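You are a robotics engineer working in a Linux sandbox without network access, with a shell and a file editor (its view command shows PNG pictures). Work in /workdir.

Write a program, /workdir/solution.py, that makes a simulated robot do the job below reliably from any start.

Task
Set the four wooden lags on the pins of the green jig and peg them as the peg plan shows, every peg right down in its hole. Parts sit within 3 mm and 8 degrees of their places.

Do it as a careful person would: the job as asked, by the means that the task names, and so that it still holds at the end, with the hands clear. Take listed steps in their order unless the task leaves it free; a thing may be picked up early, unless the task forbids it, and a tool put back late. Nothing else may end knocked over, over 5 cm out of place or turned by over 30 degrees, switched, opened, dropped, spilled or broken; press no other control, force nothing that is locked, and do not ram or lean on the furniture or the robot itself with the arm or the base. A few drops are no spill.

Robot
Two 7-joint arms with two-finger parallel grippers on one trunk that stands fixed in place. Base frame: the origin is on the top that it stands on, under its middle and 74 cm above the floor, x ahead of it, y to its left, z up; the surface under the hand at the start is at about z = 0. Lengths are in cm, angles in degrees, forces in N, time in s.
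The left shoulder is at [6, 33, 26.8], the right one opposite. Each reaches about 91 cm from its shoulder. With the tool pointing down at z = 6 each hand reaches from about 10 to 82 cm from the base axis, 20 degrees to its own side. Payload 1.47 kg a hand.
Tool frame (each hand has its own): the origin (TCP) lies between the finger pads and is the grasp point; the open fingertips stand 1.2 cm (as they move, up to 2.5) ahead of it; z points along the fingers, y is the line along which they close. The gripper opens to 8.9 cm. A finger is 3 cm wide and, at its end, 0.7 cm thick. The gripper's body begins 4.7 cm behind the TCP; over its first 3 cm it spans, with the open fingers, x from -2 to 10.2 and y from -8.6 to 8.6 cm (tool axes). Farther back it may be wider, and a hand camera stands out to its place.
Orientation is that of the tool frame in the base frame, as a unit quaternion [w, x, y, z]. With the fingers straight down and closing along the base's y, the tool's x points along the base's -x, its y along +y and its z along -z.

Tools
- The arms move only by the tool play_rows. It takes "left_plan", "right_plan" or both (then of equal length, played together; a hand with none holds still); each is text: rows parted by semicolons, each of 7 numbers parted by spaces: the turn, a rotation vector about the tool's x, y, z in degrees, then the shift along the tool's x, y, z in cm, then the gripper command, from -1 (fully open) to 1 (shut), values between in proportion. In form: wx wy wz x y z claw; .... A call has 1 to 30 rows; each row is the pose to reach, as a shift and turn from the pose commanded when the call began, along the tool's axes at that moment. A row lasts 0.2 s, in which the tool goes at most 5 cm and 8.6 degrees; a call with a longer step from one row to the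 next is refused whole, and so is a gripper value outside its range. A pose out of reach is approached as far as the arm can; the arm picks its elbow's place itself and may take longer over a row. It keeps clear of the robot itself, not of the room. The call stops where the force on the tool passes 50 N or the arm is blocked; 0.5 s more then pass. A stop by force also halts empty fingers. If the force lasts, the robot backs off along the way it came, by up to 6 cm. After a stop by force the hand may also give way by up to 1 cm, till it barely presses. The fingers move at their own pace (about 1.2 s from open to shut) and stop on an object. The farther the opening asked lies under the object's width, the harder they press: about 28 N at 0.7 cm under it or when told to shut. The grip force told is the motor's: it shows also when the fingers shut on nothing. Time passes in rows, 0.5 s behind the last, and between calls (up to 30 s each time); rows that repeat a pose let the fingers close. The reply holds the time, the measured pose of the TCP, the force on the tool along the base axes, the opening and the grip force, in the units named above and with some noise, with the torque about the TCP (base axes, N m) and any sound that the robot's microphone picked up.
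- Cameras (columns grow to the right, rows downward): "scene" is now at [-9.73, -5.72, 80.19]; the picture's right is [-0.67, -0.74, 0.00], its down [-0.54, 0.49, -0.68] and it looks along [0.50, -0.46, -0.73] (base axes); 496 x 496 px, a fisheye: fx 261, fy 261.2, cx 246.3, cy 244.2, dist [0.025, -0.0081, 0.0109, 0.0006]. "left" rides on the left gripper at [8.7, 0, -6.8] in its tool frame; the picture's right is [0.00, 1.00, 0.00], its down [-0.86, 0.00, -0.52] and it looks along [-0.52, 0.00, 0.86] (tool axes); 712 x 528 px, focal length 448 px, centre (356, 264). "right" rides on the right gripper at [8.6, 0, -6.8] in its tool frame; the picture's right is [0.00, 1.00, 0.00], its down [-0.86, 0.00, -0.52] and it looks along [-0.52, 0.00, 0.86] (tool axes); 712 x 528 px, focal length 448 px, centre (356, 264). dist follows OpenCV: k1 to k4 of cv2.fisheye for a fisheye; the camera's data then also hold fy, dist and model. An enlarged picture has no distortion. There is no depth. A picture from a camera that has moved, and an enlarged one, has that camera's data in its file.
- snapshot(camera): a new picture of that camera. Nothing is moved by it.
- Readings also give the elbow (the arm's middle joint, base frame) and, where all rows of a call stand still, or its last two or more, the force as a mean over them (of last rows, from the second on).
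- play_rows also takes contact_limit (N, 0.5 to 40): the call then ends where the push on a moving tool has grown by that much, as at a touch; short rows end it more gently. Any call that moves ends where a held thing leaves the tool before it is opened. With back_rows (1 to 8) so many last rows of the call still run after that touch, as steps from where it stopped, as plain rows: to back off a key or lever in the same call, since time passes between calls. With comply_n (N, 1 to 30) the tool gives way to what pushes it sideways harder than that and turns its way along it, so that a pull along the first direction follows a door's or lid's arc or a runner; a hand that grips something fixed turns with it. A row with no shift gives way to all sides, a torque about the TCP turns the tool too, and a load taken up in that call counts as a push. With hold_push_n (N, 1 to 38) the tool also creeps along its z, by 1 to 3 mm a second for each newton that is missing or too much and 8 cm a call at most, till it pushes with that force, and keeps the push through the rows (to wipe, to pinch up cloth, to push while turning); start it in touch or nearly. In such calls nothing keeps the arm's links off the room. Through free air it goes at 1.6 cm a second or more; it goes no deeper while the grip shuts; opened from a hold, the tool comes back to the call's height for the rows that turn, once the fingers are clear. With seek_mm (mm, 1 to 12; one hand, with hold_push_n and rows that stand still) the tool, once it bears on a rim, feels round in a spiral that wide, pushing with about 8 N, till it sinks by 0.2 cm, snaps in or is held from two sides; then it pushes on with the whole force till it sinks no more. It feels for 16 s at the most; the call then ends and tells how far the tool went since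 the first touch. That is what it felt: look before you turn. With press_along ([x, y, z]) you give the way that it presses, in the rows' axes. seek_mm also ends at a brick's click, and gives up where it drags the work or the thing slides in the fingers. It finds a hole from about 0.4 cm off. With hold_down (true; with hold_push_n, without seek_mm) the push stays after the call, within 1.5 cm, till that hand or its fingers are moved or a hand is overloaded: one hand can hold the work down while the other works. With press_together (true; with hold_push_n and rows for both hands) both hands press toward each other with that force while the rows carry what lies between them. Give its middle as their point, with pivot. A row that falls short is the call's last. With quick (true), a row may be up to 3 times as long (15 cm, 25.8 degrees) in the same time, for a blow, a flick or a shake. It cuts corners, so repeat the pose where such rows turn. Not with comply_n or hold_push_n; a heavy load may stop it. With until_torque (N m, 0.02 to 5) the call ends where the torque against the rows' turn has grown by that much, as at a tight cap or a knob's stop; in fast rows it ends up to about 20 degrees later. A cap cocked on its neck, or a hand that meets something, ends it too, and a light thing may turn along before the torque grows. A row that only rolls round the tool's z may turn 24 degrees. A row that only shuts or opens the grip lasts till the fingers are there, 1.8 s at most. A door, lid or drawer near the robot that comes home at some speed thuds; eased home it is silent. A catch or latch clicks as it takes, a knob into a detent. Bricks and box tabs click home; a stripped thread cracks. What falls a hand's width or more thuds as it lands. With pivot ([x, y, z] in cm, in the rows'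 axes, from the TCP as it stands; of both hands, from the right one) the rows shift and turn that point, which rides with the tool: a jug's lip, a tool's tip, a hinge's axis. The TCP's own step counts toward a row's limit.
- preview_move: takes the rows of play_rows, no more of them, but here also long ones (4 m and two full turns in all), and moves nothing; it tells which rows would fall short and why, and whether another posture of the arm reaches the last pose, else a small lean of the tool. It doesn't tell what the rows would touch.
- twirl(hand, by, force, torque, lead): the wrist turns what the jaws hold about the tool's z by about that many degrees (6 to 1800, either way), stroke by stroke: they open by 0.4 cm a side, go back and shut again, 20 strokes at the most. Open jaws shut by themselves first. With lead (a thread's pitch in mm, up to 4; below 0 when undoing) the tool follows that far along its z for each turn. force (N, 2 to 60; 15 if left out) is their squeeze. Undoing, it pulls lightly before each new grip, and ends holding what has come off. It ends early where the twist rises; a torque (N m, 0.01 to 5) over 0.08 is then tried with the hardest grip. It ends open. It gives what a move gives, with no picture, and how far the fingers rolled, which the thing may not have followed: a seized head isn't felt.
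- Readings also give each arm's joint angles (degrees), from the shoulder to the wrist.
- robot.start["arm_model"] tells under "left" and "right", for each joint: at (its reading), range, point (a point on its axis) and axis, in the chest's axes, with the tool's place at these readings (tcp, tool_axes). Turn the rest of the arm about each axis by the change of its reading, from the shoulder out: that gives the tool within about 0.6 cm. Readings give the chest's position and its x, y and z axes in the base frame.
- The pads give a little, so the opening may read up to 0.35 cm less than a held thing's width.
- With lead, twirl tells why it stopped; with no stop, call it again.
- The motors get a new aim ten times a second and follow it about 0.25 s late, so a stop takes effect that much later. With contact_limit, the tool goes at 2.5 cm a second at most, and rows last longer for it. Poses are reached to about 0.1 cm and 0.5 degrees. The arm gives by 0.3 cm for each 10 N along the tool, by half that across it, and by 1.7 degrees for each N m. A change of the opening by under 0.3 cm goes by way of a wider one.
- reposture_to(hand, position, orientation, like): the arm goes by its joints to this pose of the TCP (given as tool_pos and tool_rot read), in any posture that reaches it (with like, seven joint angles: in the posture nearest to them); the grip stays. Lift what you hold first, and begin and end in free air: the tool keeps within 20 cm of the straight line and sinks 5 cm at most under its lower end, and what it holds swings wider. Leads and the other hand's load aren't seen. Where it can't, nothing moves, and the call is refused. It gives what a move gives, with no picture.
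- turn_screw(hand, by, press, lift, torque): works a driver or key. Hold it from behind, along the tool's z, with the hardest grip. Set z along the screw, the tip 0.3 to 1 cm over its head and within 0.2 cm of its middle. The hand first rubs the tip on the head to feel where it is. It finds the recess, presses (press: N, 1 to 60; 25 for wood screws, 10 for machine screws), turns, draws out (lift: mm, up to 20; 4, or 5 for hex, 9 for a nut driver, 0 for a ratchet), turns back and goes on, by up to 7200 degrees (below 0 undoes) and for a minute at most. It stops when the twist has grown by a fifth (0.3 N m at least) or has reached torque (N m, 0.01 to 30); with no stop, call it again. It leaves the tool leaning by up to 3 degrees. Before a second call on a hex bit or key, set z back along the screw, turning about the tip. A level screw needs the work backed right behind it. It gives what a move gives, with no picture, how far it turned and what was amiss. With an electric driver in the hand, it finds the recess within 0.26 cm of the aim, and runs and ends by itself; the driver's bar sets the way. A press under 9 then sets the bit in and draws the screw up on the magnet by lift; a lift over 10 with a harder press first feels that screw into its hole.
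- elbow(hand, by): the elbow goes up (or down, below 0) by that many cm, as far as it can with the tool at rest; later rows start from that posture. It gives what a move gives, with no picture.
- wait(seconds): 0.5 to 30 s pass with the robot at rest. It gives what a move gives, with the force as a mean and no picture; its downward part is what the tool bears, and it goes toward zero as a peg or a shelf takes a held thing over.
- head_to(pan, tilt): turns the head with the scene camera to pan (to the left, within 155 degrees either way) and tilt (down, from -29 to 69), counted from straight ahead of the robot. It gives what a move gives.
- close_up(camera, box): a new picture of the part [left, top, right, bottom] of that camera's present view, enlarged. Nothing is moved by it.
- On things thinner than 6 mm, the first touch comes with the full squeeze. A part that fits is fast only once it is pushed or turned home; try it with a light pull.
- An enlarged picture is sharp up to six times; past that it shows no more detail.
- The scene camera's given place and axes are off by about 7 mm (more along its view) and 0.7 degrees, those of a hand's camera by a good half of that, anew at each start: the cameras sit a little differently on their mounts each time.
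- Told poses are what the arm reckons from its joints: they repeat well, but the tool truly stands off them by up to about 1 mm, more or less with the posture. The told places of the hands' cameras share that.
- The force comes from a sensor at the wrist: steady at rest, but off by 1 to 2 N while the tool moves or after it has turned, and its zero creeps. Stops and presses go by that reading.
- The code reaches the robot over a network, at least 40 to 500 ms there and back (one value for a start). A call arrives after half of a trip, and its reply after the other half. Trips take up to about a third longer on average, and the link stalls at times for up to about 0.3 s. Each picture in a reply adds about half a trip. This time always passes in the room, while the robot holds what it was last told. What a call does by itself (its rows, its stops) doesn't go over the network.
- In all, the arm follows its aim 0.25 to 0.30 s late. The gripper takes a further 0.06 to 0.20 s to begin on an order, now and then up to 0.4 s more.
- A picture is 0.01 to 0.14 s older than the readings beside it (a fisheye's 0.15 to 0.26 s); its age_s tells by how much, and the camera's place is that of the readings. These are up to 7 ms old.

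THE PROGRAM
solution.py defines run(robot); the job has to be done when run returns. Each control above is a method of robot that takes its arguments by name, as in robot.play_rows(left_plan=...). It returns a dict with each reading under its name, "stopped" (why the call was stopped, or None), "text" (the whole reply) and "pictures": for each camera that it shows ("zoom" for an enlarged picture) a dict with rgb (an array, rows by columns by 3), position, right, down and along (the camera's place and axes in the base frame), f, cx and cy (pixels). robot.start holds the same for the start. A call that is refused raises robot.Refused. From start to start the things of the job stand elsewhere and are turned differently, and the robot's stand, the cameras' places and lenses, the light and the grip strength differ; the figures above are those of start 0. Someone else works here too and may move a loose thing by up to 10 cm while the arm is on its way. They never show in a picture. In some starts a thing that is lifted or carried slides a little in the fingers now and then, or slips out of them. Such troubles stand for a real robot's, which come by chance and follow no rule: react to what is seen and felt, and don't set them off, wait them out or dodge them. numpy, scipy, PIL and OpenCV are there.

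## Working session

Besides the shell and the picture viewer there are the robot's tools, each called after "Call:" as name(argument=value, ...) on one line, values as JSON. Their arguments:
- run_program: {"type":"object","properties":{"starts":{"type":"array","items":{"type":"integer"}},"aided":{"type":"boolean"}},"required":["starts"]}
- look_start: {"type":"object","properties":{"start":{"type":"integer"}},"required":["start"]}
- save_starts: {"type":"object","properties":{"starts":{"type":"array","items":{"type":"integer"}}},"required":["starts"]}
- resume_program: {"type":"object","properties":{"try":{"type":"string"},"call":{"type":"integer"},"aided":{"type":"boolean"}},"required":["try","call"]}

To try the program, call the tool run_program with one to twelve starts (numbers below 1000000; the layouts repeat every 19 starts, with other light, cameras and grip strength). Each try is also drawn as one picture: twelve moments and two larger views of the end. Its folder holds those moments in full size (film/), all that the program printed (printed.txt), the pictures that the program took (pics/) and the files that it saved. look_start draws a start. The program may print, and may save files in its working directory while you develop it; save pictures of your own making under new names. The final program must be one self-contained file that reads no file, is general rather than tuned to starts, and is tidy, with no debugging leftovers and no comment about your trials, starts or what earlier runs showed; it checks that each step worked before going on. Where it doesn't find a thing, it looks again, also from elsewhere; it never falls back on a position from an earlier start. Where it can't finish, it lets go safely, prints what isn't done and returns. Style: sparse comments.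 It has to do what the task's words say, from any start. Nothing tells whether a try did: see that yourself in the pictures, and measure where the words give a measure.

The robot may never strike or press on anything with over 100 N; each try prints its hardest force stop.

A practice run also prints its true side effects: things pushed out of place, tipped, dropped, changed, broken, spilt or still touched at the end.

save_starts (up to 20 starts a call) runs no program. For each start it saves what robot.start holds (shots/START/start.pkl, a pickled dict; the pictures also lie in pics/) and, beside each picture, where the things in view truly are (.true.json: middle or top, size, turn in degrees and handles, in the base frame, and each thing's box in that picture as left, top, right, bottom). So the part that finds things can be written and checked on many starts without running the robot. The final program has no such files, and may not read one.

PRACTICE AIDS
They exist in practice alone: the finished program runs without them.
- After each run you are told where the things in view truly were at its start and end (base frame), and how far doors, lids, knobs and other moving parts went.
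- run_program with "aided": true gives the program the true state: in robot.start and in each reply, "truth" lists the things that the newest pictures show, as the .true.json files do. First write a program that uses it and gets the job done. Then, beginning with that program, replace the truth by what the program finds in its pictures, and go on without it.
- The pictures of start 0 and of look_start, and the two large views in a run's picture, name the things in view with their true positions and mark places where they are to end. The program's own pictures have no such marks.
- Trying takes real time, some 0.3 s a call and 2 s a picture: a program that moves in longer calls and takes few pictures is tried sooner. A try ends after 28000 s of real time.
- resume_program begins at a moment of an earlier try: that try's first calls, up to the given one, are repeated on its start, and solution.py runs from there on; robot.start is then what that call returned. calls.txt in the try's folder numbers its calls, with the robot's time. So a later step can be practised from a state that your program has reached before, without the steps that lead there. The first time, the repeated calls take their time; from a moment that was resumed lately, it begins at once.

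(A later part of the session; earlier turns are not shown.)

```bash
cd /workdir && cat dev/src/h_job.py
```

```text
# The job

Reach = namedtuple('Reach', 'cost part frame joints')
Move = namedtuple('Move', 'cost grip up down')
NO_MOVE = Move(np.inf, None, None, None)
MOST_STEPS, MOST_SEARCHES, MOST_UNDOINGS, MOST_SETBACKS_IN_A_ROW = 90, 3, 14, 12


def cheapest(options):
    return min(options, key=lambda option: option.cost)


def load_of(kind, hold):
    """A held part as balls in the tool frame, with room for it to swing a little."""
    balls = carry(inv(hold), kind.balls)
    balls[:, 3] += 0.12 * np.maximum(norm(balls[:, :3], axis=1) - 5, 0)
    return balls


class Job:
    def __init__(self, robot):
        self.arm = Arm(robot)
        self.eye = Eye(robot, self.arm)
        self.bench = Bench(self.arm, self.eye)
        self.held = self.grip = None
        self.failures, self.undoings = [], 0

    # Choosing the next move

    def sockets(self, part):
        """The open places on the jig that want such a part, the most cramped first."""
        bench = self.bench
        names = [name for name, kind in bench.wanted.items() if kind is part.kind and name not in bench.placed]
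        if not part.is_lag and not bench.all_seated:
            return []
        goals = [Part(part.kind, bench.socket(name), name) for name in names]
        return sorted(goals, key=lambda goal: distance(goal.frame, self.arm.column.frame))

    def rack_holes(self, part):
        return [] if part.is_lag else [Part(part.kind, frame, IN_RACK, 4) for frame in self.bench.rack_sockets()]

    def clearings(self, part):
        """Free places on the bench from which a part will be easy to take again."""
        arm, bench = self.arm, self.bench
        spots = [bench.around(radius, bearing) for radius in (28, 33, 38, 43) for bearing in range(-60, 71, 10)]
        frames = np.array([level(*spot, yaw) @ rest for spot in spots for yaw in range(0, 360, 30)
                           for rest in part.kind.rests])
        room = block_gap(carry(frames, part.kind.balls), bench.clutter(part)[1:] + arm.tall_things + [bench.others])
        costs = np.maximum(7 - room, 0) + norm(frames[:, :3, 3] - bench.jig[:3, 3], axis=1) / 10
        goals = [Part(part.kind, frames[k], None, costs[k]) for k in np.argsort(costs)[:72] if room[k] > 1.5]
        for goal in goals:
            if tilt_of(goal.frame) > 80:
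                righting = next(grip for grip in part.kind.grips if grip.short)
                goal.cost += 2 * arm.best_posture(goal.frame @ righting.hold, righting.opening)[0] - 4
        return [goal for goal in goals if np.isfinite(goal.cost)]

    def digging(self, peg):
        """A peg that can't be had beside a lag is freed by taking that lag off, after its pegs."""
        bench = self.bench
        rows = [[part for part in bench.pegs if isinstance(part.place, tuple) and part.place[0] == lag.place] + [lag]
                for lag in bench.lags if lag.place is not None and lag.block.beside(peg.middle) < 2.5]
        for *pegs, lag in sorted(rows, key=lambda parts: len(parts) + 2 * (parts[-1].place == 0)):
            for part in pegs or [lag]:
                yield [part], self.rack_holes(part) or self.clearings(part)

    def chores(self):
        """Parts that could be moved and where to, the most pressing first."""
        bench = self.bench
        spare = [part for part in bench.parts if bench.wanted.get(part.place) is not part.kind]
        spare.sort(key=lambda part: (part.place == IN_RACK, -round(part.top), distance(part.frame, bench.jig)))
        lags, pegs = [part for part in spare if lies_flat(part)], [part for part in spare if not part.is_lag]
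        for part in spare:
            if part not in lags and (part.is_lag or bench.fixtures()[0].beside(part.middle) < 0):
                yield [part], self.sockets(part) + self.rack_holes(part)
                yield [part], self.clearings(part)
                if not part.is_lag and self.undoings < MOST_UNDOINGS:
                    yield from self.digging(part)
        for seat in self.sockets(lags[0]) if lags else []:
            yield lags, [seat]
        for lag in lags:
            yield [lag], self.clearings(lag)
        holes = {hole.place: hole for peg in pegs for hole in self.sockets(peg)}
        for hole in sorted(holes.values(), key=lambda hole: distance(hole.frame, self.arm.column.frame)):
            yield from (([peg], self.sockets(peg) if peg.place is None else [hole])
                        for peg in pegs if peg.kind is hole.kind)
        for peg in (peg for peg in pegs if peg.place != IN_RACK):
            yield [peg], self.rack_holes(peg)
            yield [peg], self.clearings(peg)

    def roomy(self, parts, grip, opening, clutter, short=0):
        """The poses of the parts, as they look alike, in which the hand has room; each with its cost."""
        owners = [part for part in parts for _ in part.kind.turns]
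        frames = np.reshape([part.frame @ spin for part in parts for spin in part.kind.turns], (-1, 4, 4))
        frames, hand = frames @ level(z=short), hand_balls(opening)
        tools = frames @ grip.hold
        index = np.flatnonzero((tools[:, 2, 2] < -0.4) & (abs(tools[:, 2, 1]) < 0.75))
        index = index[block_gap(carry(tools[index], hand), clutter) > 0.05]
        tools = tools[index]
        room = np.min([block_gap(carry(backed(tools, height), hand), clutter) for height in (0.25, 1.2, 2.5)], axis=0)
        aside = block_gap(carry(tools, hand), [self.bench.others])
        costs = 8 * np.maximum(0.35 - room, 0) + 5 * np.clip(0.5 - aside, 0, 2) + 5 * self.times_failed(tools)
        return sorted((Reach(cost + owners[k].cost, owners[k], frames[k], None)
                       for k, cost in zip(index[room > 0.05], costs[room > 0.05])), key=lambda reach: reach.cost)

    def times_failed(self, tools):
        marks = balls_at(4 * np.eye(3))
        return sum(abs(carry(failure, marks) - carry(tools, marks)).max((1, 2)) < 1.5 for failure in self.failures)

    def reachable(self, options, grip, opening):
        """Those that the arm gets to, with its posture above each."""
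        arm, found = self.arm, []
        for option in options[:400]:
            tool = option.frame @ grip.hold
            cost, joints = arm.best_posture(tool, opening)
            if joints is not None:
                above = arm.over(tool, opening, load_of(option.part.kind, grip.hold))
                _, joints = arm.best_posture(above, opening, joints)
            if joints is not None:
                found.append(option._replace(cost=option.cost + cost, joints=joints))
            if len(found) == 40:
                break
        return found

    def grips(self, part, goals, clutter):
        """The usual grips; then, for a stray peg that is only to be laid elsewhere, any that the room allows."""
        yield from part.kind.grips
        if not part.is_lag and part.place is None and any(goal.place is None for goal in goals):
            near = [block for block in clutter if block.gap(part.middle) < 6]
            ways = [turn(2, yaw_of(self.bench.jig) + swing) @ turn(0, 180) @ turn(1, lean)
                    for swing in range(0, 360, 15) for lean in np.arange(-60, 61, 7.5)]
            grips = [makeshift_grip(part, axes, near) for axes in ways
                     if self.arm.best_posture(pose(part.middle, axes) @ level(z=-2), 4)[1] is not None]
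            yield from sorted(filter(None, grips), key=lambda grip: grip.cost)[:30]

    def plan(self, part, goals, best):
        """The cheapest way to bring a part to one of the goals, unless the best so far is cheaper."""
        clutter = self.bench.clutter(part) + self.arm.tall_things
        loose = [other.block for other in self.bench.parts if other.place is None and other is not part]
        goals = [goal for goal in goals
                 if all(block_gap(carry(raised(goal.frame, z), part.kind.balls), loose) > 0.05 for z in range(4))]
        for grip in self.grips(part, goals, clutter):
            if grip.cost + 1.5 > best.cost:
                break
            ups = self.roomy([part], grip, grip.opening, clutter)
            downs = ups and self.roomy(goals, grip, grip.release, clutter, grip.short)
            ups = downs and self.reachable(ups, grip, grip.opening)
            for up, down in itertools.product(ups, ups and self.reachable(downs, grip, grip.release)):
                swing = abs(up.joints - down.joints).max() / 120 + abs(up.joints - self.arm.joints).max() / 240
                best = cheapest([best, Move(grip.cost + up.cost + down.cost + swing, grip, up, down)])
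        return best

    def next_move(self):
        for parts, goals in self.chores():
            best = NO_MOVE
            for part in parts if goals else []:
                best = self.plan(part, goals, best)
            if best is not NO_MOVE:
                return best
        return None

    # Handling

    def hover(self, tool, like):
        arm = self.arm
        for _ in range(3):
            _, joints = arm.best_posture(arm.over(tool, arm.opening, arm.load), arm.opening, like)
            with contextlib.suppress(NoWay):
                arm.travel(like if joints is None else joints)
                return self.eye.snap()
        raise NoWay('the hand cannot get over the place')

    def sight(self, picture, part, frame):
        """Where exactly a part lies that is expected at this pose."""
        if part.is_lag:
            seen, share = fit([picture], part.kind.model, frame, reach=0.5)
        elif part.place is None:
            seen, share = likeliest_peg([self.bench.peg_edges(picture, part)], shifted(frame, squares(0.3, 0.03)))
            share *= 3
        else:
            seen, share = fit([picture], PEG_HEAD, best_shift([picture], PEG_HEAD, frame, 0.5, 0.05).frame, SLID, 0.12)
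        note('sight', share, seen[:3, 3] - frame[:3, 3])
        if share < (0.65 if part.kind is LAG else 0.3) or distance(seen, frame) > 0.7:
            raise Setback(f'the {part.kind.name} is not where it was')
        return seen

    def take(self, up, grip):
        arm, part = self.arm, up.part
        arm.set_opening(grip.opening)
        self.failures.append(up.frame @ grip.hold)
        picture = self.hover(up.frame @ grip.hold, up.joints)
        frame = up.frame if grip.slack else self.sight(picture, part, up.frame)
        tool = frame @ grip.hold
        arm.glide(backed(tool, max(arm.aim[2, 3] - tool[2, 3] - 0.5, 0)))
        if arm.feel(tool, 8) > 0.25:
            raise Setback('the fingers met something on their way down')
        if grip.slack:
            arm.feel(backed(tool, -0.7), 4)
            note('pressed', arm.measured()[:3, 3] - tool[:3, 3], arm.reading['right_wrist_force'])
        if part.is_lag:
            self.sight(self.eye.snap(), part, frame)
        arm.set_opening(0)
        note('gripped', arm.opening, arm.reading['right_finger_force'], arm.reading['right_wrist_force'])
        if not -0.4 - grip.slack < arm.opening - grip.width < 0.25 + grip.slack:
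            raise Setback(f'the fingers did not close on the {part.kind.name}')
        self.bench.parts.remove(part)
        self.undoings += self.bench.wanted.get(part.place) is part.kind
        self.held, self.grip, arm.load = part, grip, load_of(part.kind, grip.hold)
        if lies_flat(part):
            self.draw_out()
        elif part.is_lag:
            self.lift_gently(2.2)
        self.bench.mind_heights()
        arm.rise()
        self.failures.pop()

    def draw_out(self):
        """Slides the held lag from under the camera pole's bracket or the arm's cable plugs before it is lifted."""
        arm, blocks = self.arm, self.bench.clutter() + self.arm.stands
        start = raised(arm.aim, 0.3)
        balls = np.vstack([hand_balls(self.grip.width), carry(inv(self.grip.hold), LAG.balls)])
        for shift in sorted(squares(10, 1), key=norm):
            lift = shifted(start, shift + grid([0], [0], range(7)))
            if ball_gap(carry(lift, arm.load), TRUNK_BALLS).min() < 0:
                continue
            if not shift.any():
                return
            room = block_gap(carry(shifted(start, np.linspace(0, shift, 12)), balls), blocks)
            if room.min() >= min(room[0], 0.1) and all(arm.best_posture(T, arm.opening, arm.joints)[0] < 12
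                                                       for T in lift[::6]):
                arm.feel(lift[0], 12)
                break
        self.lift_gently(5)

    def lift_gently(self, height):
        if self.arm.feel(raised(self.arm.aim, height), 18) > 0.5:
            self.arm.release(self.grip.release)
            raise Setback(f'the {self.held.kind.name} is caught')

    def check_hold(self, picture):
        """Measures how a lag sits in the fingers, since it may have slid, and lifts it clear if it has swung."""
        if self.held.kind is LAG and (frame := held_lag(picture, self.grip.hold)) is not None:
            note('held', untwist(self.grip.hold @ inv(picture.tool) @ frame))
            note('centre', place(inv(frame) @ picture.tool, 1.8 * UP)[1])
            self.grip = self.grip._replace(hold=inv(self.eye.trim(picture, frame)) @ picture.tool)
            self.arm.load = load_of(LAG, self.grip.hold)
            if tilt_of(frame) > 3:
                self.arm.rise()

    def line_up(self, picture, down, clearance):
        """Brings the held part just over its place, as the picture shows both; returns how far off that place is."""
        arm, (model, mark, free) = self.arm, self.bench.landmark(down.part.place)
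        self.check_hold(picture)
        seen = fit([picture], model, mark, free, 0.25)
        note('mark', seen.share, untwist(inv(mark) @ seen.frame)[[0, 1, 5]])
        error = seen.frame @ inv(mark) if seen.share > 0.3 else np.eye(4)
        tool = error @ down.frame @ self.grip.hold
        if (arm.best_posture(tool, arm.opening, arm.joints)[1] is None
                or block_gap(carry(tool, hand_balls(arm.opening)), self.bench.clutter()) < -0.1):
            raise NoWay(f'the {self.held.kind.name} sits too far askew in the fingers')
        arm.glide(raised(tool, max(arm.aim[2, 3] - tool[2, 3], clearance)), raised(tool, clearance))
        return error

    def insert(self, picture, down):
        """Lowers the held part into its place, feeling round where it lands on a rim; returns where that place is."""
        arm = self.arm
        clearance, slack = (2.3, 0.25) if self.held.is_lag else (SHANK + 0.7, 0.85 - self.grip.short)
        for _ in range(3):
            error = self.line_up(picture, down, clearance)
            if self.held.is_lag:
                error = self.line_up(self.eye.snap(), down, clearance)
            tool = error @ down.frame @ self.grip.hold
            arm.feel(raised(tool, -0.8), 6)
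            note('down', arm.measured()[2, 3] - tool[2, 3], arm.reading['right_wrist_force'])
            for tries_left in (2, 1, 0):
                if arm.measured()[2, 3] - tool[2, 3] < slack:
                    return error @ down.part.frame
                if not (tries_left and arm.feel_round(14, 0.4)):
                    break
                note('seek', arm.measured()[:3, 3] - tool[:3, 3])
            self.lift_gently(1)
            arm.rise()
            picture = self.eye.snap()
        raise Setback(f'the {self.held.kind.name} does not go into its place')

    def put(self, down):
        """Brings the held part to a goal; tells whether it is then known to be there."""
        arm, goal = self.arm, down.part
        self.failures.append(down.frame @ self.grip.hold)
        aside = level() if goal.is_lag or goal.place is None else level(-1)
        picture = self.hover(down.frame @ aside @ self.grip.hold, down.joints)
        if goal.place is None:
            self.check_hold(picture)
            tool = down.frame @ self.grip.hold
            arm.glide(arm.over(tool, arm.opening, arm.load), backed(tool, 2))
            self.let_go(backed(tool, -1))
            self.failures.pop()
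            self.bench.parts.append(goal)
            return False
        frame = self.insert(picture, down)
        self.failures.pop()
        arm.release(self.grip.release)
        arm.glide(raised(arm.aim, max(5 * goal.is_lag, arm.over(arm.aim, arm.opening)[2, 3] - arm.aim[2, 3])))
        picture = self.eye.snap()
        part = lag_on([picture], frame, goal.place) if goal.is_lag else peg_in([picture], frame, goal.place)
        if part is None:
            raise Setback(f'the {goal.kind.name} does not seem to be in its place')
        self.bench.parts.append(part)
        return True

    def let_go(self, toward):
        self.arm.feel(toward, 5)
        self.arm.release(self.grip.release)
        self.arm.rise()

    def recover(self):
        """Sets aside what is still held, then withdraws."""
        if len(self.arm.load):
            with contextlib.suppress(Setback):
                self.check_hold(self.eye.snap())
                self.arm.rise()
                downs = self.roomy(self.clearings(self.held), self.grip, self.grip.release, self.bench.clutter()[1:])
                if downs := self.reachable(downs, self.grip, self.grip.release):
                    self.put(cheapest(downs))
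        self.withdraw()

    def withdraw(self):
        """Lowers anything held till it rests, lets go and takes the hand up."""
        arm = self.arm
        if len(arm.load):
            self.let_go(raised(arm.aim, -arm.aim[2, 3]))
        if arm.claw == 1 and arm.opening > 0.3:
            arm.release(arm.opening + 0.6)
        arm.floor = max(arm.floor, TRAVEL_FLOOR + 3)
        arm.rise()

    def work(self):
        """Moves one part after another, and looks afresh when in doubt and before it stops."""
        bench, sure, searches, setbacks = self.bench, False, 0, 0
        for _ in range(MOST_STEPS):
            try:
                if not sure:
                    bench.take_stock()
                if move := self.next_move():
                    note('MOVE', move.up.part.kind.name, move.up.part.middle, '->', move.down.part.place, move.down.part.middle, 'cost', move.cost, 'grip', move.grip.cost, move.grip.hold[:3, 3], move.down.joints.round())
                    self.take(move.up, move.grip)
                    sure, setbacks = self.put(move.down), 0
                    continue
                searches += not sure
                if not sure and (not bench.undone() or searches == MOST_SEARCHES):
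                    return
                bench.dismissed, bench.unfound, bench.thorough = [], 0, searches == MOST_SEARCHES - 1
            except (Setback, self.arm.robot.Refused) as setback:
                note('SETBACK', setback)
                print(f'Setback: {setback}.')
                with contextlib.suppress(Setback, self.arm.robot.Refused):
                    self.recover()
                setbacks += 1
                if setbacks == MOST_SETBACKS_IN_A_ROW:
                    return
            sure = False


def run(robot):
    job = Job(robot)
    try:
        job.arm.park_left()
        job.work()
    except Exception as error:
        note('ERROR', __import__('traceback').format_exc())
        print(f'Stopped by {error!r}.')
        with contextlib.suppress(Setback, robot.Refused):
            job.withdraw()
    undone = [f'lag {name + 1}' if isinstance(name, int) else f'hole {name[1] + 1} of lag {name[0] + 1}'
              for name in job.bench.undone()]
    if len(job.bench.wanted) == len(ROWS):
        undone.append('all the pegging')
    print(f"Not done: {', '.join(undone)}." if undone else 'All lags are on their pins and pegged as the plan shows.')
```

```bash
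cd /workdir && cat dev/src/g_bench.py
```

```text
# Keeping track of the bench

class Bench:
    """What is known to be where, and the looking that finds it out."""

    def __init__(self, arm, eye):
        self.arm, self.eye = arm, eye
        self.survey = self.jig = self.rack = self.grey = self.others = None
        self.wanted = dict.fromkeys(range(len(ROWS)), LAG)
        self.parts = []
        self.dismissed, self.unfound, self.thorough = [], 0, False

    @property
    def placed(self):
        return {part.place: part for part in self.parts}

    @property
    def lags(self):
        return [part for part in self.parts if part.is_lag]

    @property
    def pegs(self):
        return [part for part in self.parts if not part.is_lag]

    @property
    def all_seated(self):
        return all(row in self.placed for row in range(len(ROWS)))

    def undone(self):
        """The places that lack their part or hold a wrong one."""
        kinds = {part.place: part.kind for part in self.parts if part.place not in (None, IN_RACK)}
        return [name for name in {**self.wanted, **kinds} if kinds.get(name) is not self.wanted.get(name)]

    def lacking(self):
        """How many of the pegs that the plan needs are unaccounted for."""
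        return sum(max(sum(wanted is kind for wanted in self.wanted.values())
                       - sum(peg.kind is kind for peg in self.pegs), 0) for kind in (BLACK_PEG, RED_PEG))

    def socket(self, name):
        """The pose of a part that is right down in a row or a hole."""
        if isinstance(name, int):
            return self.jig @ level(ROWS[name], 0, SEAT_TOP, -90)
        row, column = name
        return self.placed[row].frame @ level(HOLES[column + 1], 0, HEAD)

    def empty_holes(self):
        holes = itertools.product(range(len(ROWS)), range(len(PLAN_COLUMNS)))
        return [hole for hole in holes if hole[0] in self.placed and hole not in self.placed]

    def rack_sockets(self):
        """Those that are empty."""
        sockets = [] if self.rack is None else [pose(hole + HEAD * UP) for hole in place(self.rack, RACK_HOLES)]
        return [socket for socket in sockets if all(distance(socket, peg.frame) > 1 for peg in self.pegs)]

    def landmark(self, name):
        """The model, the pose and the free axes of what shows where a place is."""
        if isinstance(name, int):
            return JIG, self.jig, FLAT
        if name == IN_RACK:
            holes = [place(inv(self.rack), socket[:3, 3]) for socket in self.rack_sockets()]
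            return [Shape(disc(HOLE_RADIUS, RACK_TOP, x, y), DARK, 16) for x, y, _ in holes], self.rack, SLID
        holes = [shape for column, shape in enumerate(LAG_HOLES[1:-1]) if (name[0], column) not in self.placed]
        return LAG_FACE[:1] + holes, self.placed[name[0]].frame, FLAT

    def fixtures(self):
        return ([stump(self.jig, JIG_HALF, 0, PLATE_TOP)]
                + [stump(self.jig @ level(y=y), RAIL_HALF, 0, RAIL_TOP) for y in PINS]
                + ([] if self.rack is None else [stump(self.rack, RACK_HALF, 0, RACK_TOP)]))

    def clutter(self, but=None):
        """The low things that the fingers have to miss, the bench itself first."""
        pins = [stump(self.jig @ pose(pin), (0, 0), 0.4, PIN_TOP) for pin in grid(ROWS, PINS, [0])]
        return ([stump(level(), (999, 999), 0, 0)] + self.fixtures() + pins
                + [part.block for part in self.parts if part is not but])

    def around(self, radius, bearing, z=0):
        return self.arm.chain.shoulder * [1, 1, 0] + radius * direction(bearing, 90) + z * UP

    def sweep(self, near=None, height=44):
        """Views from above all round the arm; those near a point first, if one is given."""
        stops = [(26, -55), (26, 0), (26, 55), (36, 30), (34, -30), (22, 85), (38, 60), (22, -95), (36, -75), (20, 30),
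                 (20, -28), (36, 0), (48, 42)]
        spots = sorted((self.around(*stop) for stop in stops), key=lambda spot: near is None or norm(spot - near))
        return self.eye.views(*[(spot, height) for spot in spots])

    def get_bearings(self):
        """Finds the jig and reads the plan."""
        pictures = []
        for picture in self.sweep():
            pictures.append(picture)
            if len(pictures) >= 3 and (jig := find_jig(pictures[-3:])) is not None:
                break
        else:
            raise Setback('the jig is not to be seen')
        note('jig', jig[:2, 3], yaw_of(jig))
        card = self.read_card(jig)
        beyond_rack = [stump(jig @ level(0, -72), (40, 30), 0, 18), stump(jig @ level(25, -62), (15, 30), 0, CARD_TOP)]
        self.arm.tall_things = [card_wedge(card)] + beyond_rack
        self.arm.floor, self.arm.far_edge = TRAVEL_FLOOR, card[0, 3] + 5
        close = [picture for height, heading, slant in ((22, 0, 25), (28, 90, 0), (28, -90, 0))
                 for picture in self.eye.views((jig[:3, 3] + PLATE_TOP * UP, height, 0, slant),
                                               headings=heading + np.arange(-20, 21, 20))]
        found = calibrate(close + [p for p in pictures if p.sees(place(jig, slab((6, 8), [1]))).all()], jig)
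        note('calibrated', found.share, found.frame[:2, 3], yaw_of(found.frame), untwist(self.eye.correction))
        if len(close) < 2 or found.share < 0.5:
            self.eye.correction = np.eye(4)
            raise Setback('the views of the jig do not agree')
        self.survey, self.jig, self.rack = pictures, found.frame, find_rack(pictures)

    def read_card(self, jig):
        behind = place(jig, [24, 0, 0]) - self.arm.chain.shoulder
        for swing in (-4, -20, 12, -40, 32, -60, 52):
            bearing = np.degrees(np.arctan2(behind[1], behind[0])) + swing
            for picture in self.eye.views((self.around(41, bearing, 11), 47, bearing + 180, 30), headings=[bearing]):
                card = find_card(picture)
                if card is not None and (plan := read_plan(picture, card)):
                    note('card', card[:3, 3], yaw_of(card), ''.join(f'{r}{c}{v.name[0]} ' for (r, c), v in plan.items()))
                    self.wanted = {**dict.fromkeys(range(len(ROWS)), LAG), **plan}
                    return card
        raise Setback('the peg plan is not to be seen')

    def take_stock(self):
        """Looks afresh at what is done and at where the other parts are."""
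        last_spot = self.arm.aim[:3, 3] * [1, 1, 0]
        hints = [place(peg.frame, -HEAD / 2 * UP) for peg in self.pegs if peg.place is None]
        if self.jig is None:
            self.get_bearings()
            wide, close = self.survey[::-1], []
            last_spot = self.jig[:3, 3] if self.rack is None else self.rack[:3, 3]
        else:
            wide, close = self.eye.views((last_spot, 42), (place(self.jig, [0, 14, 0]), 44)), self.check_jig()
        self.seek_lags(itertools.chain(wide, self.sweep(place(self.jig, [3, 26, 0]))))
        if self.lacking():
            hints += self.sunk_pegs(close, 0 if self.thorough else 0.02)
            self.seek_strays(close + self.check_rack(), hints, last_spot)
        self.mind_heights()
        note('STOCK', self.lacking(), *[f'{p.kind.name[0]}{"E" * (p.kind is LAG_ON_EDGE)}{p.middle.round(1)}t{tilt_of(p.frame):.0f}{p.place or ""}' for p in self.parts if p.place is None], 'rack', sum(p.place == IN_RACK for p in self.parts), 'undone', len(self.undone()))

    def mind_heights(self):
        self.arm.floor = max([TRAVEL_FLOOR] + [part.top + 0.5 for part in self.parts])

    def pair(self, frame):
        pictures = list(self.eye.views(*[(frame[:3, 3], 32, yaw_of(frame) + side, 13) for side in (0, 180)]))
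        if len(pictures) < 2:
            raise NoWay('no viewpoint is in reach')
        return pictures

    def check_jig(self):
        pictures = self.pair(self.jig)
        seated = {lag.place: lag for lag in self.lags if lag.place is not None}
        self.parts = []
        for row in range(len(ROWS)):
            lag = lag_on(pictures, self.socket(row), row)
            # A loose lag may hide one that is seated.
            self.parts += filter(None, [lag or (seated.get(row) if len(seated) < len(ROWS) else None)])
        self.parts += filter(None, [peg_in(pictures, self.socket(hole), hole) for hole in self.empty_holes()])
        return pictures

    def check_rack(self):
        sweep = self.sweep()
        while True:
            pictures = [] if self.rack is None else self.pair(self.rack)
            if pictures and (rack := fit(pictures, RACK, self.rack, reach=0.9)).share > 0.5:
                break
            if (picture := next(sweep, None)) is None:
                raise Setback('the peg rack is not to be seen')
            self.rack = find_rack([picture])
        self.rack = rack.frame
        note('rack', rack.share)
        self.others = find_footprints(self.survey, self.fixtures() + self.arm.stands + self.arm.tall_things[:1])
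        top = place(self.rack, squares(5, 0.5) + RACK_TOP * UP)
        self.grey = np.median(np.vstack([sample(hues(picture), picture.pixels(top)) for picture in pictures]), axis=0)
        self.parts += filter(None, [peg_in(pictures, socket, IN_RACK) for socket in self.rack_sockets()])
        return pictures

    def seek_lags(self, pictures):
        taken = []
        while len(self.lags) < len(ROWS) and (picture := next(pictures, None)):
            taken.append(picture)
            self.add_lags(picture, lags_by_holes(picture))
            for picture in taken if len(taken) == 4 else taken[4:][-1:]:
                self.add_lags(picture, lags_on_edge(picture))

    def add_lags(self, picture, guesses):
        tried = []
        for guess in guesses:
            if (len(self.lags) == len(ROWS) or self.arm.tall_things[0].gap(guess.middle) < 0
                    or any(same_lag(picture, lag, guess) for lag in self.lags + tried)):
                continue
            tried.append(guess)
            note('guess', guess.kind is LAG, lies_flat(guess), guess.middle, yaw_of(guess.frame))
            if not lies_flat(guess):
                sides = [(guess.middle, 34, yaw_of(guess.frame) + side, 36) for side in (90, -90)]
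                guess = confirm_lag([picture, *self.eye.views(*sides)], guess)
            if guess and not any(same_lag(picture, lag, guess) for lag in self.lags):
                self.parts.append(guess)

    def without_pegs(self, picture, but=None):
        return picture.without(place(peg.frame, PEG_HEAD[0].corners) for peg in self.pegs if peg is not but)

    def sunk_pegs(self, pictures, least):
        return sunk_pegs([self.without_pegs(p) for p in pictures], self.jig, least) if self.all_seated else []

    def peg_edges(self, picture, but=None):
        return peg_edges(picture, self.without_pegs(peg_view(picture, self.grey), but))

    def peg_view(self, picture):
        """Leaves out what is known to look dark: pegs, gaps between lags, rails, the arm's foot, the rack's sides."""
        shades = [place(self.jig, slab((0.8, LAG_HALF[0]), [SEAT_TOP], x))
                  for row, x in enumerate(GAPS) if {row, row + 1} <= set(self.placed)]
        shades += [place(self.jig, slab((2.9, RAIL_HALF[1]), [PLATE_TOP, RAIL_TOP], x, y))
                   for row, x in enumerate(ROWS) if row not in self.placed for y in PINS]
        for axis in () if self.rack is None else (0, 1):
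            side, camera = slab(RACK_HALF, [0, RACK_TOP]), place(inv(self.rack), picture.frame[:3, 3])[axis]
            if abs(camera) > RACK_HALF[axis]:
                shades.append(place(self.rack, side[side[:, axis] * camera > 0]))
        foot = disc(7.1, 0.5, *self.arm.chain.shoulder[:2])
        return self.without_pegs(peg_view(picture, self.grey)).without(shades + [foot])

    def seek_strays(self, pictures, hints, last_spot):
        """Searches ever farther for pegs that are neither in the rack nor in a hole."""
        channel = place(self.jig, [0, -JIG_HALF[1] - 1, 0])
        pictures = itertools.chain(pictures, self.eye.views((channel, 34)), self.sweep(last_spot, 34))
        heights = np.arange(0.6, 5.5, 0.2)
        lines = itertools.chain([grid([x], [y], heights) for x, y, _ in hints],
                                (np.array([picture.on_level(pixel, z) for z in heights])
                                 for picture in pictures for pixel in peg_spots(self.peg_view(picture))))
        while self.lacking() > self.unfound and (line := next(lines, None)) is not None:
            known = [peg.block for peg in self.pegs if peg.place is None] + self.dismissed + [self.others]
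            in_reach = line[0, 0] > BENCH_EDGE and norm(line[0] - self.around(0, 0)) < 62
            if in_reach and block_gap(balls_at(line), known + self.arm.stands + self.arm.tall_things) > 0:
                self.examine(line)
        self.unfound = self.lacking()

    def examine(self, line):
        """Looks closely along a line of points that may pass through a peg."""
        clutter = self.clutter()
        spot = line[np.argmax(block_gap(balls_at(line)[:, None], clutter) > 0.5)]
        note('examine', spot)
        pictures = list(self.eye.views(*[(spot, 21, bearing, 27) for bearing in (0, 120, 240)], blocks=clutter))
        peg = self.peg_near(pictures, line, spot) if len(pictures) > 1 else None
        if peg is None:
            self.dismissed.append(stump(pose(spot), (0, 0), 1, spot[2] + 1))
        else:
            self.parts.append(peg)

    def peg_near(self, pictures, line, spot):
        """A peg in a hole, loose, or sunk between two lags; else None."""
        sockets = [(self.socket(hole), hole) for hole in self.empty_holes()]
        for socket, name in sockets + [(socket, IN_RACK) for socket in self.rack_sockets()]:
            if distance(socket, pose(spot)) < 1.5 and (peg := peg_in(pictures, socket, name)):
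                return peg
        clutter = self.clutter()
        heads = np.unique((np.vstack([point + squares(1.4, 0.2) for point in line]) * 5).round(), axis=0) / 5
        heads = heads[block_gap(balls_at(heads)[:, None], clutter + self.arm.stands) > 0.4]
        heads = heads[self.others.gap(heads) > 0]
        cover = sum(sample(peg_cover(self.peg_view(picture), 0.6), picture.pixels(heads)) for picture in pictures)
        frame = confirm_peg([self.peg_edges(p) for p in pictures], heads[np.argsort(-cover)[:1200]], clutter)
        for point in self.sunk_pegs(pictures, 0.04) if frame is None else ():
            if norm((point - spot)[:2]) < 2.5:
                frame = level(*point[:2], PLATE_TOP, yaw_of(self.jig) + 90) @ level(HEAD / 2) @ LYING
        return None if frame is None else Part(peg_colour(pictures, frame), frame)
```

```bash
cd /workdir && cat dev/src/f_find.py
```

```text
# Finding things

def tints(picture):
    """How yellow, how green and how warm each pixel is."""
    r, g, b = cv2.GaussianBlur(picture.rgb, (0, 0), 0.9).transpose(2, 0, 1) + 3
    return (g - b) / (g + b), (g - np.maximum(r, b)) / (g + r), (r - b) / (r + b)


def hues(picture):
    """Logarithms of green over red, of green over blue and of green, for each pixel."""
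    r, g, b = np.log(cv2.GaussianBlur(picture.rgb, (0, 0), 1.2) + 3).transpose(2, 0, 1)
    return np.dstack([g - r, g - b, g])


def window(size):
    return np.ones((int(size) | 1,) * 2, np.uint8)


def patches(mask, area):
    contours, _ = cv2.findContours(mask.astype(np.uint8), cv2.RETR_LIST, cv2.CHAIN_APPROX_NONE)
    return [contour[:, 0] for contour in contours if cv2.contourArea(contour) > area]


def peaks(picture, image, size, least):
    """The pixels where an image has its local maxima, the highest first."""
    mask = (image == cv2.dilate(image, window(size))) & (image > least) & (picture.free > 0)
    return np.argwhere(mask)[np.argsort(-image[mask]), ::-1]


def rectangle(picture, contour, z):
    """The frame, length and width of the level rectangle round a patch."""
    (x, y), (a, b), angle = cv2.minAreaRect(picture.on_level(contour, z)[:, :2].astype(np.float32))
    return level(x, y, 0, angle + 90 * (a < b)), max(a, b), min(a, b)


def find_jig(pictures):
    found = []
    for picture in pictures:
        yellow, _, warm = tints(picture)
        for contour in (c for limit in (0.3, 0.37, 0.45, 0.52) for c in patches(yellow * picture.free > limit, 150)):
            stripe, length, width = rectangle(picture, contour, PLATE_TOP)
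            if not (6 < length < 17.5 and 0.5 < width < 1.7):
                continue
            for end, yaw in itertools.product((1, -1), (0, 180)):
                guess = stripe @ level(end * (STRIPE_HALF[0] - length / 2), yaw=yaw) @ level(y=-STRIPE_AT)
                plate = place(guess, squares(9, 2) * [1, 1.2, 1] + PLATE_TOP * UP)
                if np.mean((sample(warm, picture.pixels(plate)) < 0.12) & picture.sees(plate)) > 0.5:
                    found.append(fit([picture], JIG, fit([picture], JIG_RIM, guess, RAISED, 1).frame, RAISED))
    jig = best_of(found)
    return levelled(jig.frame, 0) if jig.share > 0.55 else None


def calibrate(pictures, jig):
    """Finds how the camera really sits on the hand, from views of the jig; returns the jig's fit."""
    eye = pictures[0].eye
    guesses = np.vstack([shifted(jig @ level(yaw=yaw), squares(2.4, 0.2)) for yaw in (-1, 0, 1)])

    def rough_fits(depth):
        eye.correction = level(z=depth)
        return [likeliest([picture], JIG_RIM, guesses, 0.2) for picture in pictures]

    depth = max(np.arange(-2.1, 3.6, 0.7), key=lambda depth: sum(rough.share for rough in rough_fits(depth)))
    frames = [fit([picture], JIG, rough.frame, FREE, 0.5).frame for picture, rough in zip(pictures, rough_fits(depth))]
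    for _ in range(3):
        found = [edges(picture, JIG, frame, 0.12) for picture, frame in zip(pictures, frames)]

        def errors(v):
            doubt = untwist(eye.correction @ twist(v[:6])) * [0.5, 0.5, 0.2, 0.6, 0.6, 0.9]
            return np.r_[misfit(pictures, found, jig @ level(v[6], v[7], 0, v[8]), twist(v[:6])), np.tile(doubt, 100)]

        step = solve(errors, 9)
        eye.correction, jig = eye.correction @ twist(step[:6]), jig @ level(step[6], step[7], 0, step[8])
        frames = [jig] * len(pictures)
    return fit(pictures, JIG, jig, reach=0.15)


def dottedness(picture, rack):
    """The share of a rack's holes, empty or not, where the picture is darker than beside them."""
    darkest = cv2.erode(cv2.GaussianBlur(picture.rgb[..., 1], (0, 0), 0.7), window(1.3 * picture.scale(rack)))
    holes, beside = (sample(darkest, picture.pixels(place(rack, RACK_HOLES - np.copysign(step, RACK_HOLES))))
                     for step in ([0, 0, 0], [2, 2, 0]))
    return np.mean(holes < 0.8 * beside)


def find_rack(pictures):
    found = []
    for picture in pictures:
        _, green, warm = tints(picture)
        for warm_limit, green_limit in itertools.product((0.06, 0.11, 0.16, 0.21, 0.26), (0.025, 0.05)):
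            grey = ((warm < warm_limit) & (green < green_limit)) * picture.free
            for contour in patches(cv2.morphologyEx(grey, cv2.MORPH_OPEN, window(5)), 5000):
                guess, length, width = rectangle(picture, contour, RACK_TOP)
                if abs(length - 2 * RACK_HALF[0]) < 2 and abs(width - 2 * RACK_HALF[1]) < 2:
                    rack = fit([picture], RACK, guess, reach=0.9)
                    found += [rack] if dottedness(picture, rack.frame) > 0.75 else []
    rack = best_of(found)
    return rack.frame if rack.share > 0.5 else None


def find_card(picture):
    """The pose of the plan's green panel: x up its face, y to the left."""
    yellow, green, _ = tints(picture)
    corners = np.array([(1, 1, 0), (1, -1, 0), (-1, -1, 0), (-1, 1, 0)]) * np.r_[PANEL_HALF, 0]
    for green_limit, yellow_limit in ((0.03, 0.45), (0.0, 0.38), (0.06, 0.52)):
        mask = ((green > green_limit) | (yellow > yellow_limit)) * picture.free
        for contour in patches(cv2.morphologyEx(mask, cv2.MORPH_CLOSE, window(5)), 4000):
            hull = cv2.convexHull(contour)
            quad = cv2.approxPolyDP(hull, 0.03 * cv2.arcLength(hull, True), True)[:, 0]
            for first in range(4 * (len(quad) == 4)):
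                rays = (np.roll(quad, first, 0) - picture.centre) / picture.focal
                _, spin, shift = cv2.solvePnP(corners, rays, np.eye(3), None)
                guess = picture.frame @ pose(shift.ravel(), cv2.Rodrigues(spin)[0])
                if abs(guess[2, 1]) < 0.3 and guess[2, 0] > 0.5 and 5 < guess[2, 3] < 25:
                    card = fit([picture], PLAN, guess, FREE, 1.2)
                    if card.share > 0.7:
                        return card.frame
    return None


def read_plan(picture, card):
    """The kind of peg wanted in each hole, by row from the front and column from the stripe."""
    plan = {}
    for (row, x), (column, y) in itertools.product(enumerate(PLAN_ROWS), enumerate(PLAN_COLUMNS)):
        spots = place(card, np.vstack([disc(0.75, 0, x, y), slab((1.45, 0.8), [0], x, y)]))
        if not picture.sees(spots).all():
            return None
        colours = sample(picture.rgb, picture.pixels(spots))
        red, green, _ = np.median(colours[:-4], axis=0) / np.median(colours[-4:], axis=0)
        if green < 0.65:
            plan[row, column] = RED_PEG if red > 1.8 * green else BLACK_PEG
    return plan


def card_wedge(card):
    return Wedge(stump(levelled(card, 0) @ level(2.4, -3.6), (9.7, 21), 0, CARD_TOP), card)


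def find_footprints(pictures, known):
    """Whatever else covers the bench, told by its colour from the wood."""
    cells = grid(np.arange(-5, 60, 0.5), np.arange(-100, 30, 0.5), [0]).reshape(130, -1, 3)
    seen, bare = np.zeros((2, *cells.shape[:2]), bool)
    for picture in pictures:
        colours, shown = sample(hues(picture), picture.pixels(cells)), picture.sees(cells)
        green, yellow, light = (colours - np.median(colours[shown], axis=0)).transpose(2, 0, 1)
        seen |= shown
        bare |= shown & (green > -0.25) & (yellow - green > -0.17) & (light > -0.9)
    labels, _ = ndimage.label(seen & ~bare & (np.min([block.gap(cells) for block in known], axis=0) > 1.5))
    return Footprints(cKDTree(cells[(labels > 0) & (np.bincount(labels.ravel())[labels] > 28), :2]), TRAVEL_FLOOR)


def hole_spots(picture):
    """Where the picture has a dark spot as big as a lag's hole, taken to be at the height of a lag on the bench."""
    size = HOLE_RADIUS * picture.scale_at(LAG_HEIGHT)
    image = np.log(cv2.GaussianBlur(picture.rgb[..., 0], (0, 0), 0.3 * size) + 10)
    depth = cv2.GaussianBlur(cv2.morphologyEx(image, cv2.MORPH_BLACKHAT, window(2.8 * size)), (0, 0), 0.6 * size)
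    return picture.on_level(peaks(picture, depth, 2.8 * size, 0.16), LAG_HEIGHT)


def lag_through(picture, spots, holes):
    """The pose, but for its roll, of a lag whose holes are seen at these spots."""
    rays = unit(spots - picture.frame[:3, 3])
    across = np.eye(3) - rays[:, :, None] * rays[:, None]
    line = np.linalg.svd(np.concatenate([across, across * holes[:, None, None] / 10], 2).reshape(-1, 6))[2][-1]
    middle, along = line.reshape(2, 3) * 10 / norm(line[3:]) * np.sign(line[:3] @ rays[0])
    x, y = unit(along), unit(np.cross(UP, along))
    return pose(picture.frame[:3, 3] + middle, np.c_[x, y, np.cross(x, y)])


def hole_rows(picture):
    """Guesses at lags, from straight rows of evenly spaced spots."""
    spots = hole_spots(picture)
    tree, guesses = cKDTree(spots), {}
    ends = spots[tree.query_pairs(12, output_type='ndarray')].reshape(-1, 2, 3)
    ends = ends[norm(ends[:, 1] - ends[:, 0], axis=1) > 7.5]
    ends = ends[tree.query(np.linspace(ends[:, 0], ends[:, 1], 5))[0].max(0) < 0.3]
    for (a, b), first in itertools.product(ends, range(5)):
        shares = (HOLES - HOLES[first]) / (HOLES[first + 4] - HOLES[first])
        gaps, nearest = tree.query(a + shares[:, None] * (b - a))
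        matched = (gaps < 0.8) & (abs(np.cross(spots[nearest] - a, unit(b - a))[:, 2]) < 0.35)
        if matched.sum() >= 7:
            row = tuple(np.where(matched, nearest, -1))
            guesses[min(row, row[::-1])] = lag_through(picture, spots[nearest[matched]], HOLES[matched])
    return [guess for guess in guesses.values() if 0.3 < guess[2, 3] < 7 and abs(guess[2, 0]) < 0.5]


def lies_flat(part):
    return part.kind is LAG and np.allclose(part.frame[2], [0, 0, 1, LAG_HEIGHT])


def same_lag(picture, *lags):
    """Whether two lags lie on one line in the picture."""
    (a, b), (c, d) = (picture.on_level(picture.pixels(place(lag.frame, grid([-5, 5], [0], [0]))), 2) for lag in lags)
    return norm(a + b - c - d) < 24 and abs(np.cross([c - a, d - a], unit(b - a))[:, 2]).max() < 1.5


def lags_by_holes(picture):
    """Lags that show their holes, the plainest first. Those flat on the bench are exact, the others guesses."""
    fits = []
    for guess in hole_rows(picture):
        guess = likeliest([picture], LAG_FACE, [rolled(guess, angle) for angle in range(-60, 61, 15)], 0.15).frame
        lag = fit([picture], LAG_FACE, guess, FREE)
        middle = picture.on_level(picture.pixels(guess[:3, 3]), LAG_HEIGHT)
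        flat = fit([picture], LAG_FACE, level(*middle, yaw_of(guess)))
        plain = (flat.share > 0.9 and lag.frame[2, 3] < LAG_HEIGHT + 0.35
                 and picture.sees(place(flat.frame, grid(HOLES, [0], [0]))).sum() >= 8)
        fits.append(Fit(flat.frame, flat.share + 1) if plain else lag)
    return [Part(LAG, lag.frame) for lag in sorted(fits, key=lambda lag: -lag.share) if lag.share > 0.65]


def lags_on_edge(picture):
    """Guesses at lags that stand on a narrow side, from long straight edges."""
    least = 8 * picture.scale_at(3)
    red = cv2.GaussianBlur(90 * np.log(picture.rgb[..., 0] / 20 + 1), (0, 0), 1).astype(np.uint8)
    lines = cv2.HoughLinesP(cv2.Canny(red, 8, 20) * picture.free, 1, np.pi / 360, int(least / 2),
                            minLineLength=least, maxLineGap=8)
    fits = []
    for line, z in itertools.product([] if lines is None else lines, (2.6, 4)):
        a, b = picture.on_level(line.reshape(2, 2), z)
        edge = level(*(a + b) / 2, np.degrees(np.arctan2(b[1] - a[1], b[0] - a[0])))
        shifts = grid(np.arange(-7, 7.1, 0.25), [-LAG_HEIGHT / 2, LAG_HEIGHT / 2], [0])
        guess = likeliest([picture], LAG_EDGE[:1], shifted(edge, shifts @ edge[:3, :3].T), 0.25)
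        if guess.share > 0.5 and picture.sees(place(guess.frame, slab((8, 0), [0]))).all():
            fits.append(fit([picture], LAG_EDGE[:1], guess.frame, PITCHED))
    return [Part(LAG_ON_EDGE, lag.frame) for lag in sorted(fits, key=lambda lag: -lag.share)
            if lag.share > 0.75 and 1 < lag.frame[2, 3] < 7]


def confirm_lag(pictures, guess):
    """Fits a guess from the first picture to all of them; None if they don't bear it out."""
    ray = unit(guess.frame[:3, 3] - pictures[0].frame[:3, 3])
    steps = grid(np.arange(-1.6, 1.7, 0.2), np.arange(-5, 5.1, 0.25), [0]) @ [ray, guess.frame[:3, 0], UP]
    kinds = [(guess.kind, rolled(guess.frame, angle)) for angle in range(-45, 46, 15)]
    if guess.kind is LAG:
        kinds += [(LAG_ON_EDGE, frame @ end @ TO_EDGE) for _, frame in kinds for end in LAG.turns]
    rough = [(likeliest(pictures, kind.model, shifted(frame, steps), 0.25), kind)
             for kind, frame in kinds if tilt_of(frame) < 52]
    if not rough:
        return None
    lag, kind = max(rough, key=lambda pair: pair[0].share)
    lag = fit(pictures, kind.model, lag.frame, FREE)
    note('confirm', kind is LAG, lag.share, lag.frame[:3, 3], lag.frame[2, :3])
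    if lag.share < 0.65:
        return None
    if kind is LAG and tilt_of(lag.frame) < 8 and lag.frame[2, 3] < LAG_HEIGHT + 0.25:
        lag = fit(pictures, LAG_FACE, levelled(lag.frame, LAG_HEIGHT))
    return Part(kind, lag.frame)


def lag_on(pictures, seat, row):
    """The lag that sits right down on a row's pins, or None."""
    lag = fit(pictures, LAG_FACE, seat, PITCHED)
    back, here, ahead = sum(likeness(p, LAG_FACE, [lag.frame @ level(x) for x in (-2.35, 0, 2.35)]) for p in pictures)
    off = abs(place(lag.frame, LAG.balls[:, :3]) - place(seat, LAG.balls[:, :3])).max()
    note('seat', row, lag.share, off, here - max(back, ahead))
    seated = lag.share > 0.5 and off < 0.35 and here > max(back, ahead) - 0.1
    return Part(LAG, levelled(lag.frame, SEAT_TOP), row) if seated else None


def held_lag(picture, hold):
    """The pose of the lag between the fingers, near where a hold puts it; or None."""
    lag = fit([picture], LAG_FACE, picture.tool @ inv(hold), PITCHED, 0.6)
    if lag.share < 0.93:
        pivots = [picture.tool @ twist([0, 0, 1.8, 0, pitch, 0]) @ level(z=-1.8) @ inv(hold)
                  for pitch in range(-35, 36, 5)]
        slides = grid(np.arange(-2.7, 2.8, 0.15), [0], np.arange(-0.9, 1, 0.3))
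        guesses = [likeliest([picture], LAG_FACE, shifted(T, slides @ T[:3, :3].T), 0.15) for T in pivots]
        lag = best_of([lag] + [fit([picture], LAG_FACE, guess.frame, PITCHED) for guess in guesses])
    note('heldshare', lag.share)
    return lag.frame if lag.share > 0.6 else None


def peg_view(picture, grey):
    """A copy of a picture that is dark only where it has a peg's black or red, judged against a grey."""
    green, yellow, light = (hues(picture) - grey).transpose(2, 0, 1)
    light = np.minimum(light - 0.15 + 8 * np.clip(green + 0.02, 0, 0.12) + 5 * np.clip(yellow - 0.1, 0, 0.2), 0)
    dark = cv2.morphologyEx(light * picture.free, cv2.MORPH_BLACKHAT, window(4.2 * picture.scale_at(2)))
    black = np.min([(dark - 0.3) / 0.2, (0.02 - green) / 0.04, (0.18 - yellow) / 0.12, (yellow + 0.3) / 0.1], axis=0)
    view = copy.copy(picture)
    view.rgb = np.dstack([100 - 25 * np.clip(np.maximum(black, (-green - 0.65) / 0.3) + 0.5, 0, 1)] * 3)
    return view


def darkness(view):
    return (100 - view.rgb[..., 0]) / 25


def peg_cover(view, hidden):
    """How much of a peg's width round each pixel of a peg view is dark."""
    return cv2.GaussianBlur(np.where(view.free, darkness(view), np.float32(hidden)), (0, 0), 0.45 * view.scale_at(2))


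def peg_spots(view):
    return peaks(view, peg_cover(view, 0), 2.5 * view.scale_at(2), 0.45)


def peg_colour(pictures, frame):
    """The kind of a peg, by a measure of redness to which a glint adds nothing."""
    colours = np.vstack([sample(picture.rgb, picture.pixels(place(frame, disc(0.3, -1)))) for picture in pictures])
    return RED_PEG if np.median(colours @ [1, -2, 1] / (colours[:, 0] + 10)) > 0.18 else BLACK_PEG


def peg_in(pictures, socket, name):
    """The peg that stands in a socket, or None. One that is not right down counts as loose."""
    for model in (PEG_HEAD, GLINTING_HEAD):
        guess = best_shift(pictures, model, socket, 0.2, 0.1)
        if guess.share < 0.45:
            continue
        frame, share = fit(pictures, model, guess.frame, MOVED if len(pictures) > 1 else SLID, 0.2)
        proud = frame[2, 3] - socket[2, 3]
        note('socket', name, guess.share, share, frame[:3, 3] - socket[:3, 3])
        if share > 0.55 and distance(frame, socket) < 0.21 and -0.5 < proud < SHANK:
            kind = peg_colour(pictures, frame)
            return Part(kind, frame) if proud > 0.33 else Part(kind, levelled(frame, socket[2, 3]), name)
    return None


def peg_edges(picture, view):
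    """A copy of a peg view that holds, for each pixel, the doubled direction of its edge and how dark it is."""
    image = np.log(picture.rgb + 10) @ np.array([[1 / 3, -1, 0], [1 / 3, 1, 1], [1 / 3, 0, -1]])
    across, down = (ndimage.gaussian_filter(image, (1, 1, 0), order) for order in ((0, 1, 0), (1, 0, 0)))
    doubled = (across + 1j * down) ** 2
    strength = abs(doubled).sum(2) + 1e-9
    crest = np.sqrt(strength / cv2.dilate(strength, window(5))) * view.free
    way = ndimage.gaussian_filter(crest * doubled.sum(2) / (strength + 3 * np.median(strength)), 1.3)
    dark = cv2.dilate(cv2.GaussianBlur(darkness(view), (0, 0), 1.6), window(3))
    edge_map = copy.copy(view)
    edge_map.rgb = np.dstack([way.real, way.imag, dark]).astype(np.float32)
    return edge_map


def likeliest_peg(maps, frames):
    """The best of several nearby poses: that whose outline runs along edges and is dark inside."""
    scores = np.zeros(len(frames))
    for edge_map in maps:
        points, inward, _ = outline(edge_map, WHOLE_PEG, frames[len(frames) // 2])
        pixels = edge_map.pixels(carry(frames, balls_at(points))[..., :3])
        along = (sample(edge_map.rgb, pixels) @ [1, 1j, 0] * (inward @ [1, -1j]) ** 2).real
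        scores += (along * (0.2 + 0.8 * sample(edge_map.rgb, pixels + 5 * inward)[..., 2])).mean(1) / len(maps)
    return Fit(frames[scores.argmax()], scores.max())


def polish_peg(maps, peg):
    random, middle = np.random.default_rng(0), level(z=-(HEAD + SHANK) / 2)
    for spread in (1, 0.7, 0.5, 0.3, 0.2):
        nudges = np.vstack([np.zeros(6), random.normal(0, spread, (100, 6)) * [0.1, 0.1, 0.1, 6, 6, 0]])
        peg = likeliest_peg(maps, peg.frame @ middle @ [twist(nudge) for nudge in nudges] @ inv(middle))
    return peg


def confirm_peg(maps, heads, clutter):
    """The pose of a peg that rests on the clutter, in any attitude, with its head at one of these points; or None."""
    rough = []
    for tilt in range(0, 181, 15):
        for yaw in np.linspace(0, 360, int(23.5 * np.sin(np.radians(tilt))) + 1, endpoint=False):
            frames = shifted(pose(axes=turn(2, yaw) @ turn(1, tilt)) @ level(z=HEAD / 2), heads)
            here, lower = (block_gap(carry(raised(frames, z), BLACK_PEG.balls), clutter) for z in (0, -0.7))
            frames = frames[(here > -0.35) & (lower < -0.35)]
            rough += [likeliest_peg(maps, frames)] if len(frames) else []
    if not rough:
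        return None
    frame, score = best_of(polish_peg(maps, peg) for peg in sorted(rough, key=lambda peg: -peg.share)[:4])
    slid = np.mean([likeliest_peg(maps, frame @ [level(z=z)]).share for z in (-0.8, -0.5, 0.5, 0.8)])
    inside = place(frame, np.vstack([disc(0.4, z) for z in (-0.4, -1, -1.6)]))
    dark = min(sample(edge_map.rgb, edge_map.pixels(inside))[:, 2].mean() for edge_map in maps)
    note('peg', score, score - slid, dark, (score - slid) * dark, place(frame, [0, 0, -1.65]), tilt_of(frame))
    return settled(frame, clutter) if (score - slid) * dark > 0.07 else None


def settled(frame, clutter):
    """A peg's pose, made level or upright if it nearly is and has room to be, and sunk onto the clutter."""
    tilt, bearing = tilt_of(frame), np.degrees(np.arctan2(frame[1, 2], frame[0, 2]))
    nudges = np.vstack([squares(0.24, 0.06) + z * UP for z in np.arange(-0.5, 0.31, 0.02)])
    nudges = nudges[np.argsort(nudges[:, 2] + 0.7 * norm(nudges[:, :2], axis=1))]
    for slope in [square for square, near in ((0, 7), (90, 25), (180, 7)) if abs(tilt - square) < near] + [tilt]:
        head = pose(place(frame, -HEAD / 2 * UP), turn(2, bearing) @ turn(1, slope))
        frames = shifted(head @ level(z=HEAD / 2), nudges)
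        free = block_gap(carry(frames, BLACK_PEG.balls), clutter) > -0.02
        if free.any():
            return frames[free.argmax()]
    return frame


def sunk_pegs(pictures, jig, least):
    """Points in the gaps between the lags that every picture shows less green than the jig's plate."""
    found = []
    for x in GAPS:
        points = place(jig, grid(x + np.linspace(-0.25, 0.25, 5), np.arange(-8.2, 8.3, 0.1), [2.3])).reshape(5, -1, 3)
        greenest = np.full(points.shape[1], np.nan)
        for picture in pictures:
            green, shown = sample(hues(picture), picture.pixels(points))[..., 0].mean(0), picture.sees(points).all(0)
            if shown.mean() > 0.5:
                greenest = np.fmax(greenest, np.where(shown, green - np.percentile(green[shown], 70), np.nan))
        dip = ndimage.uniform_filter1d(np.nan_to_num(greenest).clip(-0.15), 15)
        note('gap', x, dip.min(), points[2, dip.argmin()])
        if dip.min() < -least:
            found.append(points[2, dip.argmin()])
    return found
```

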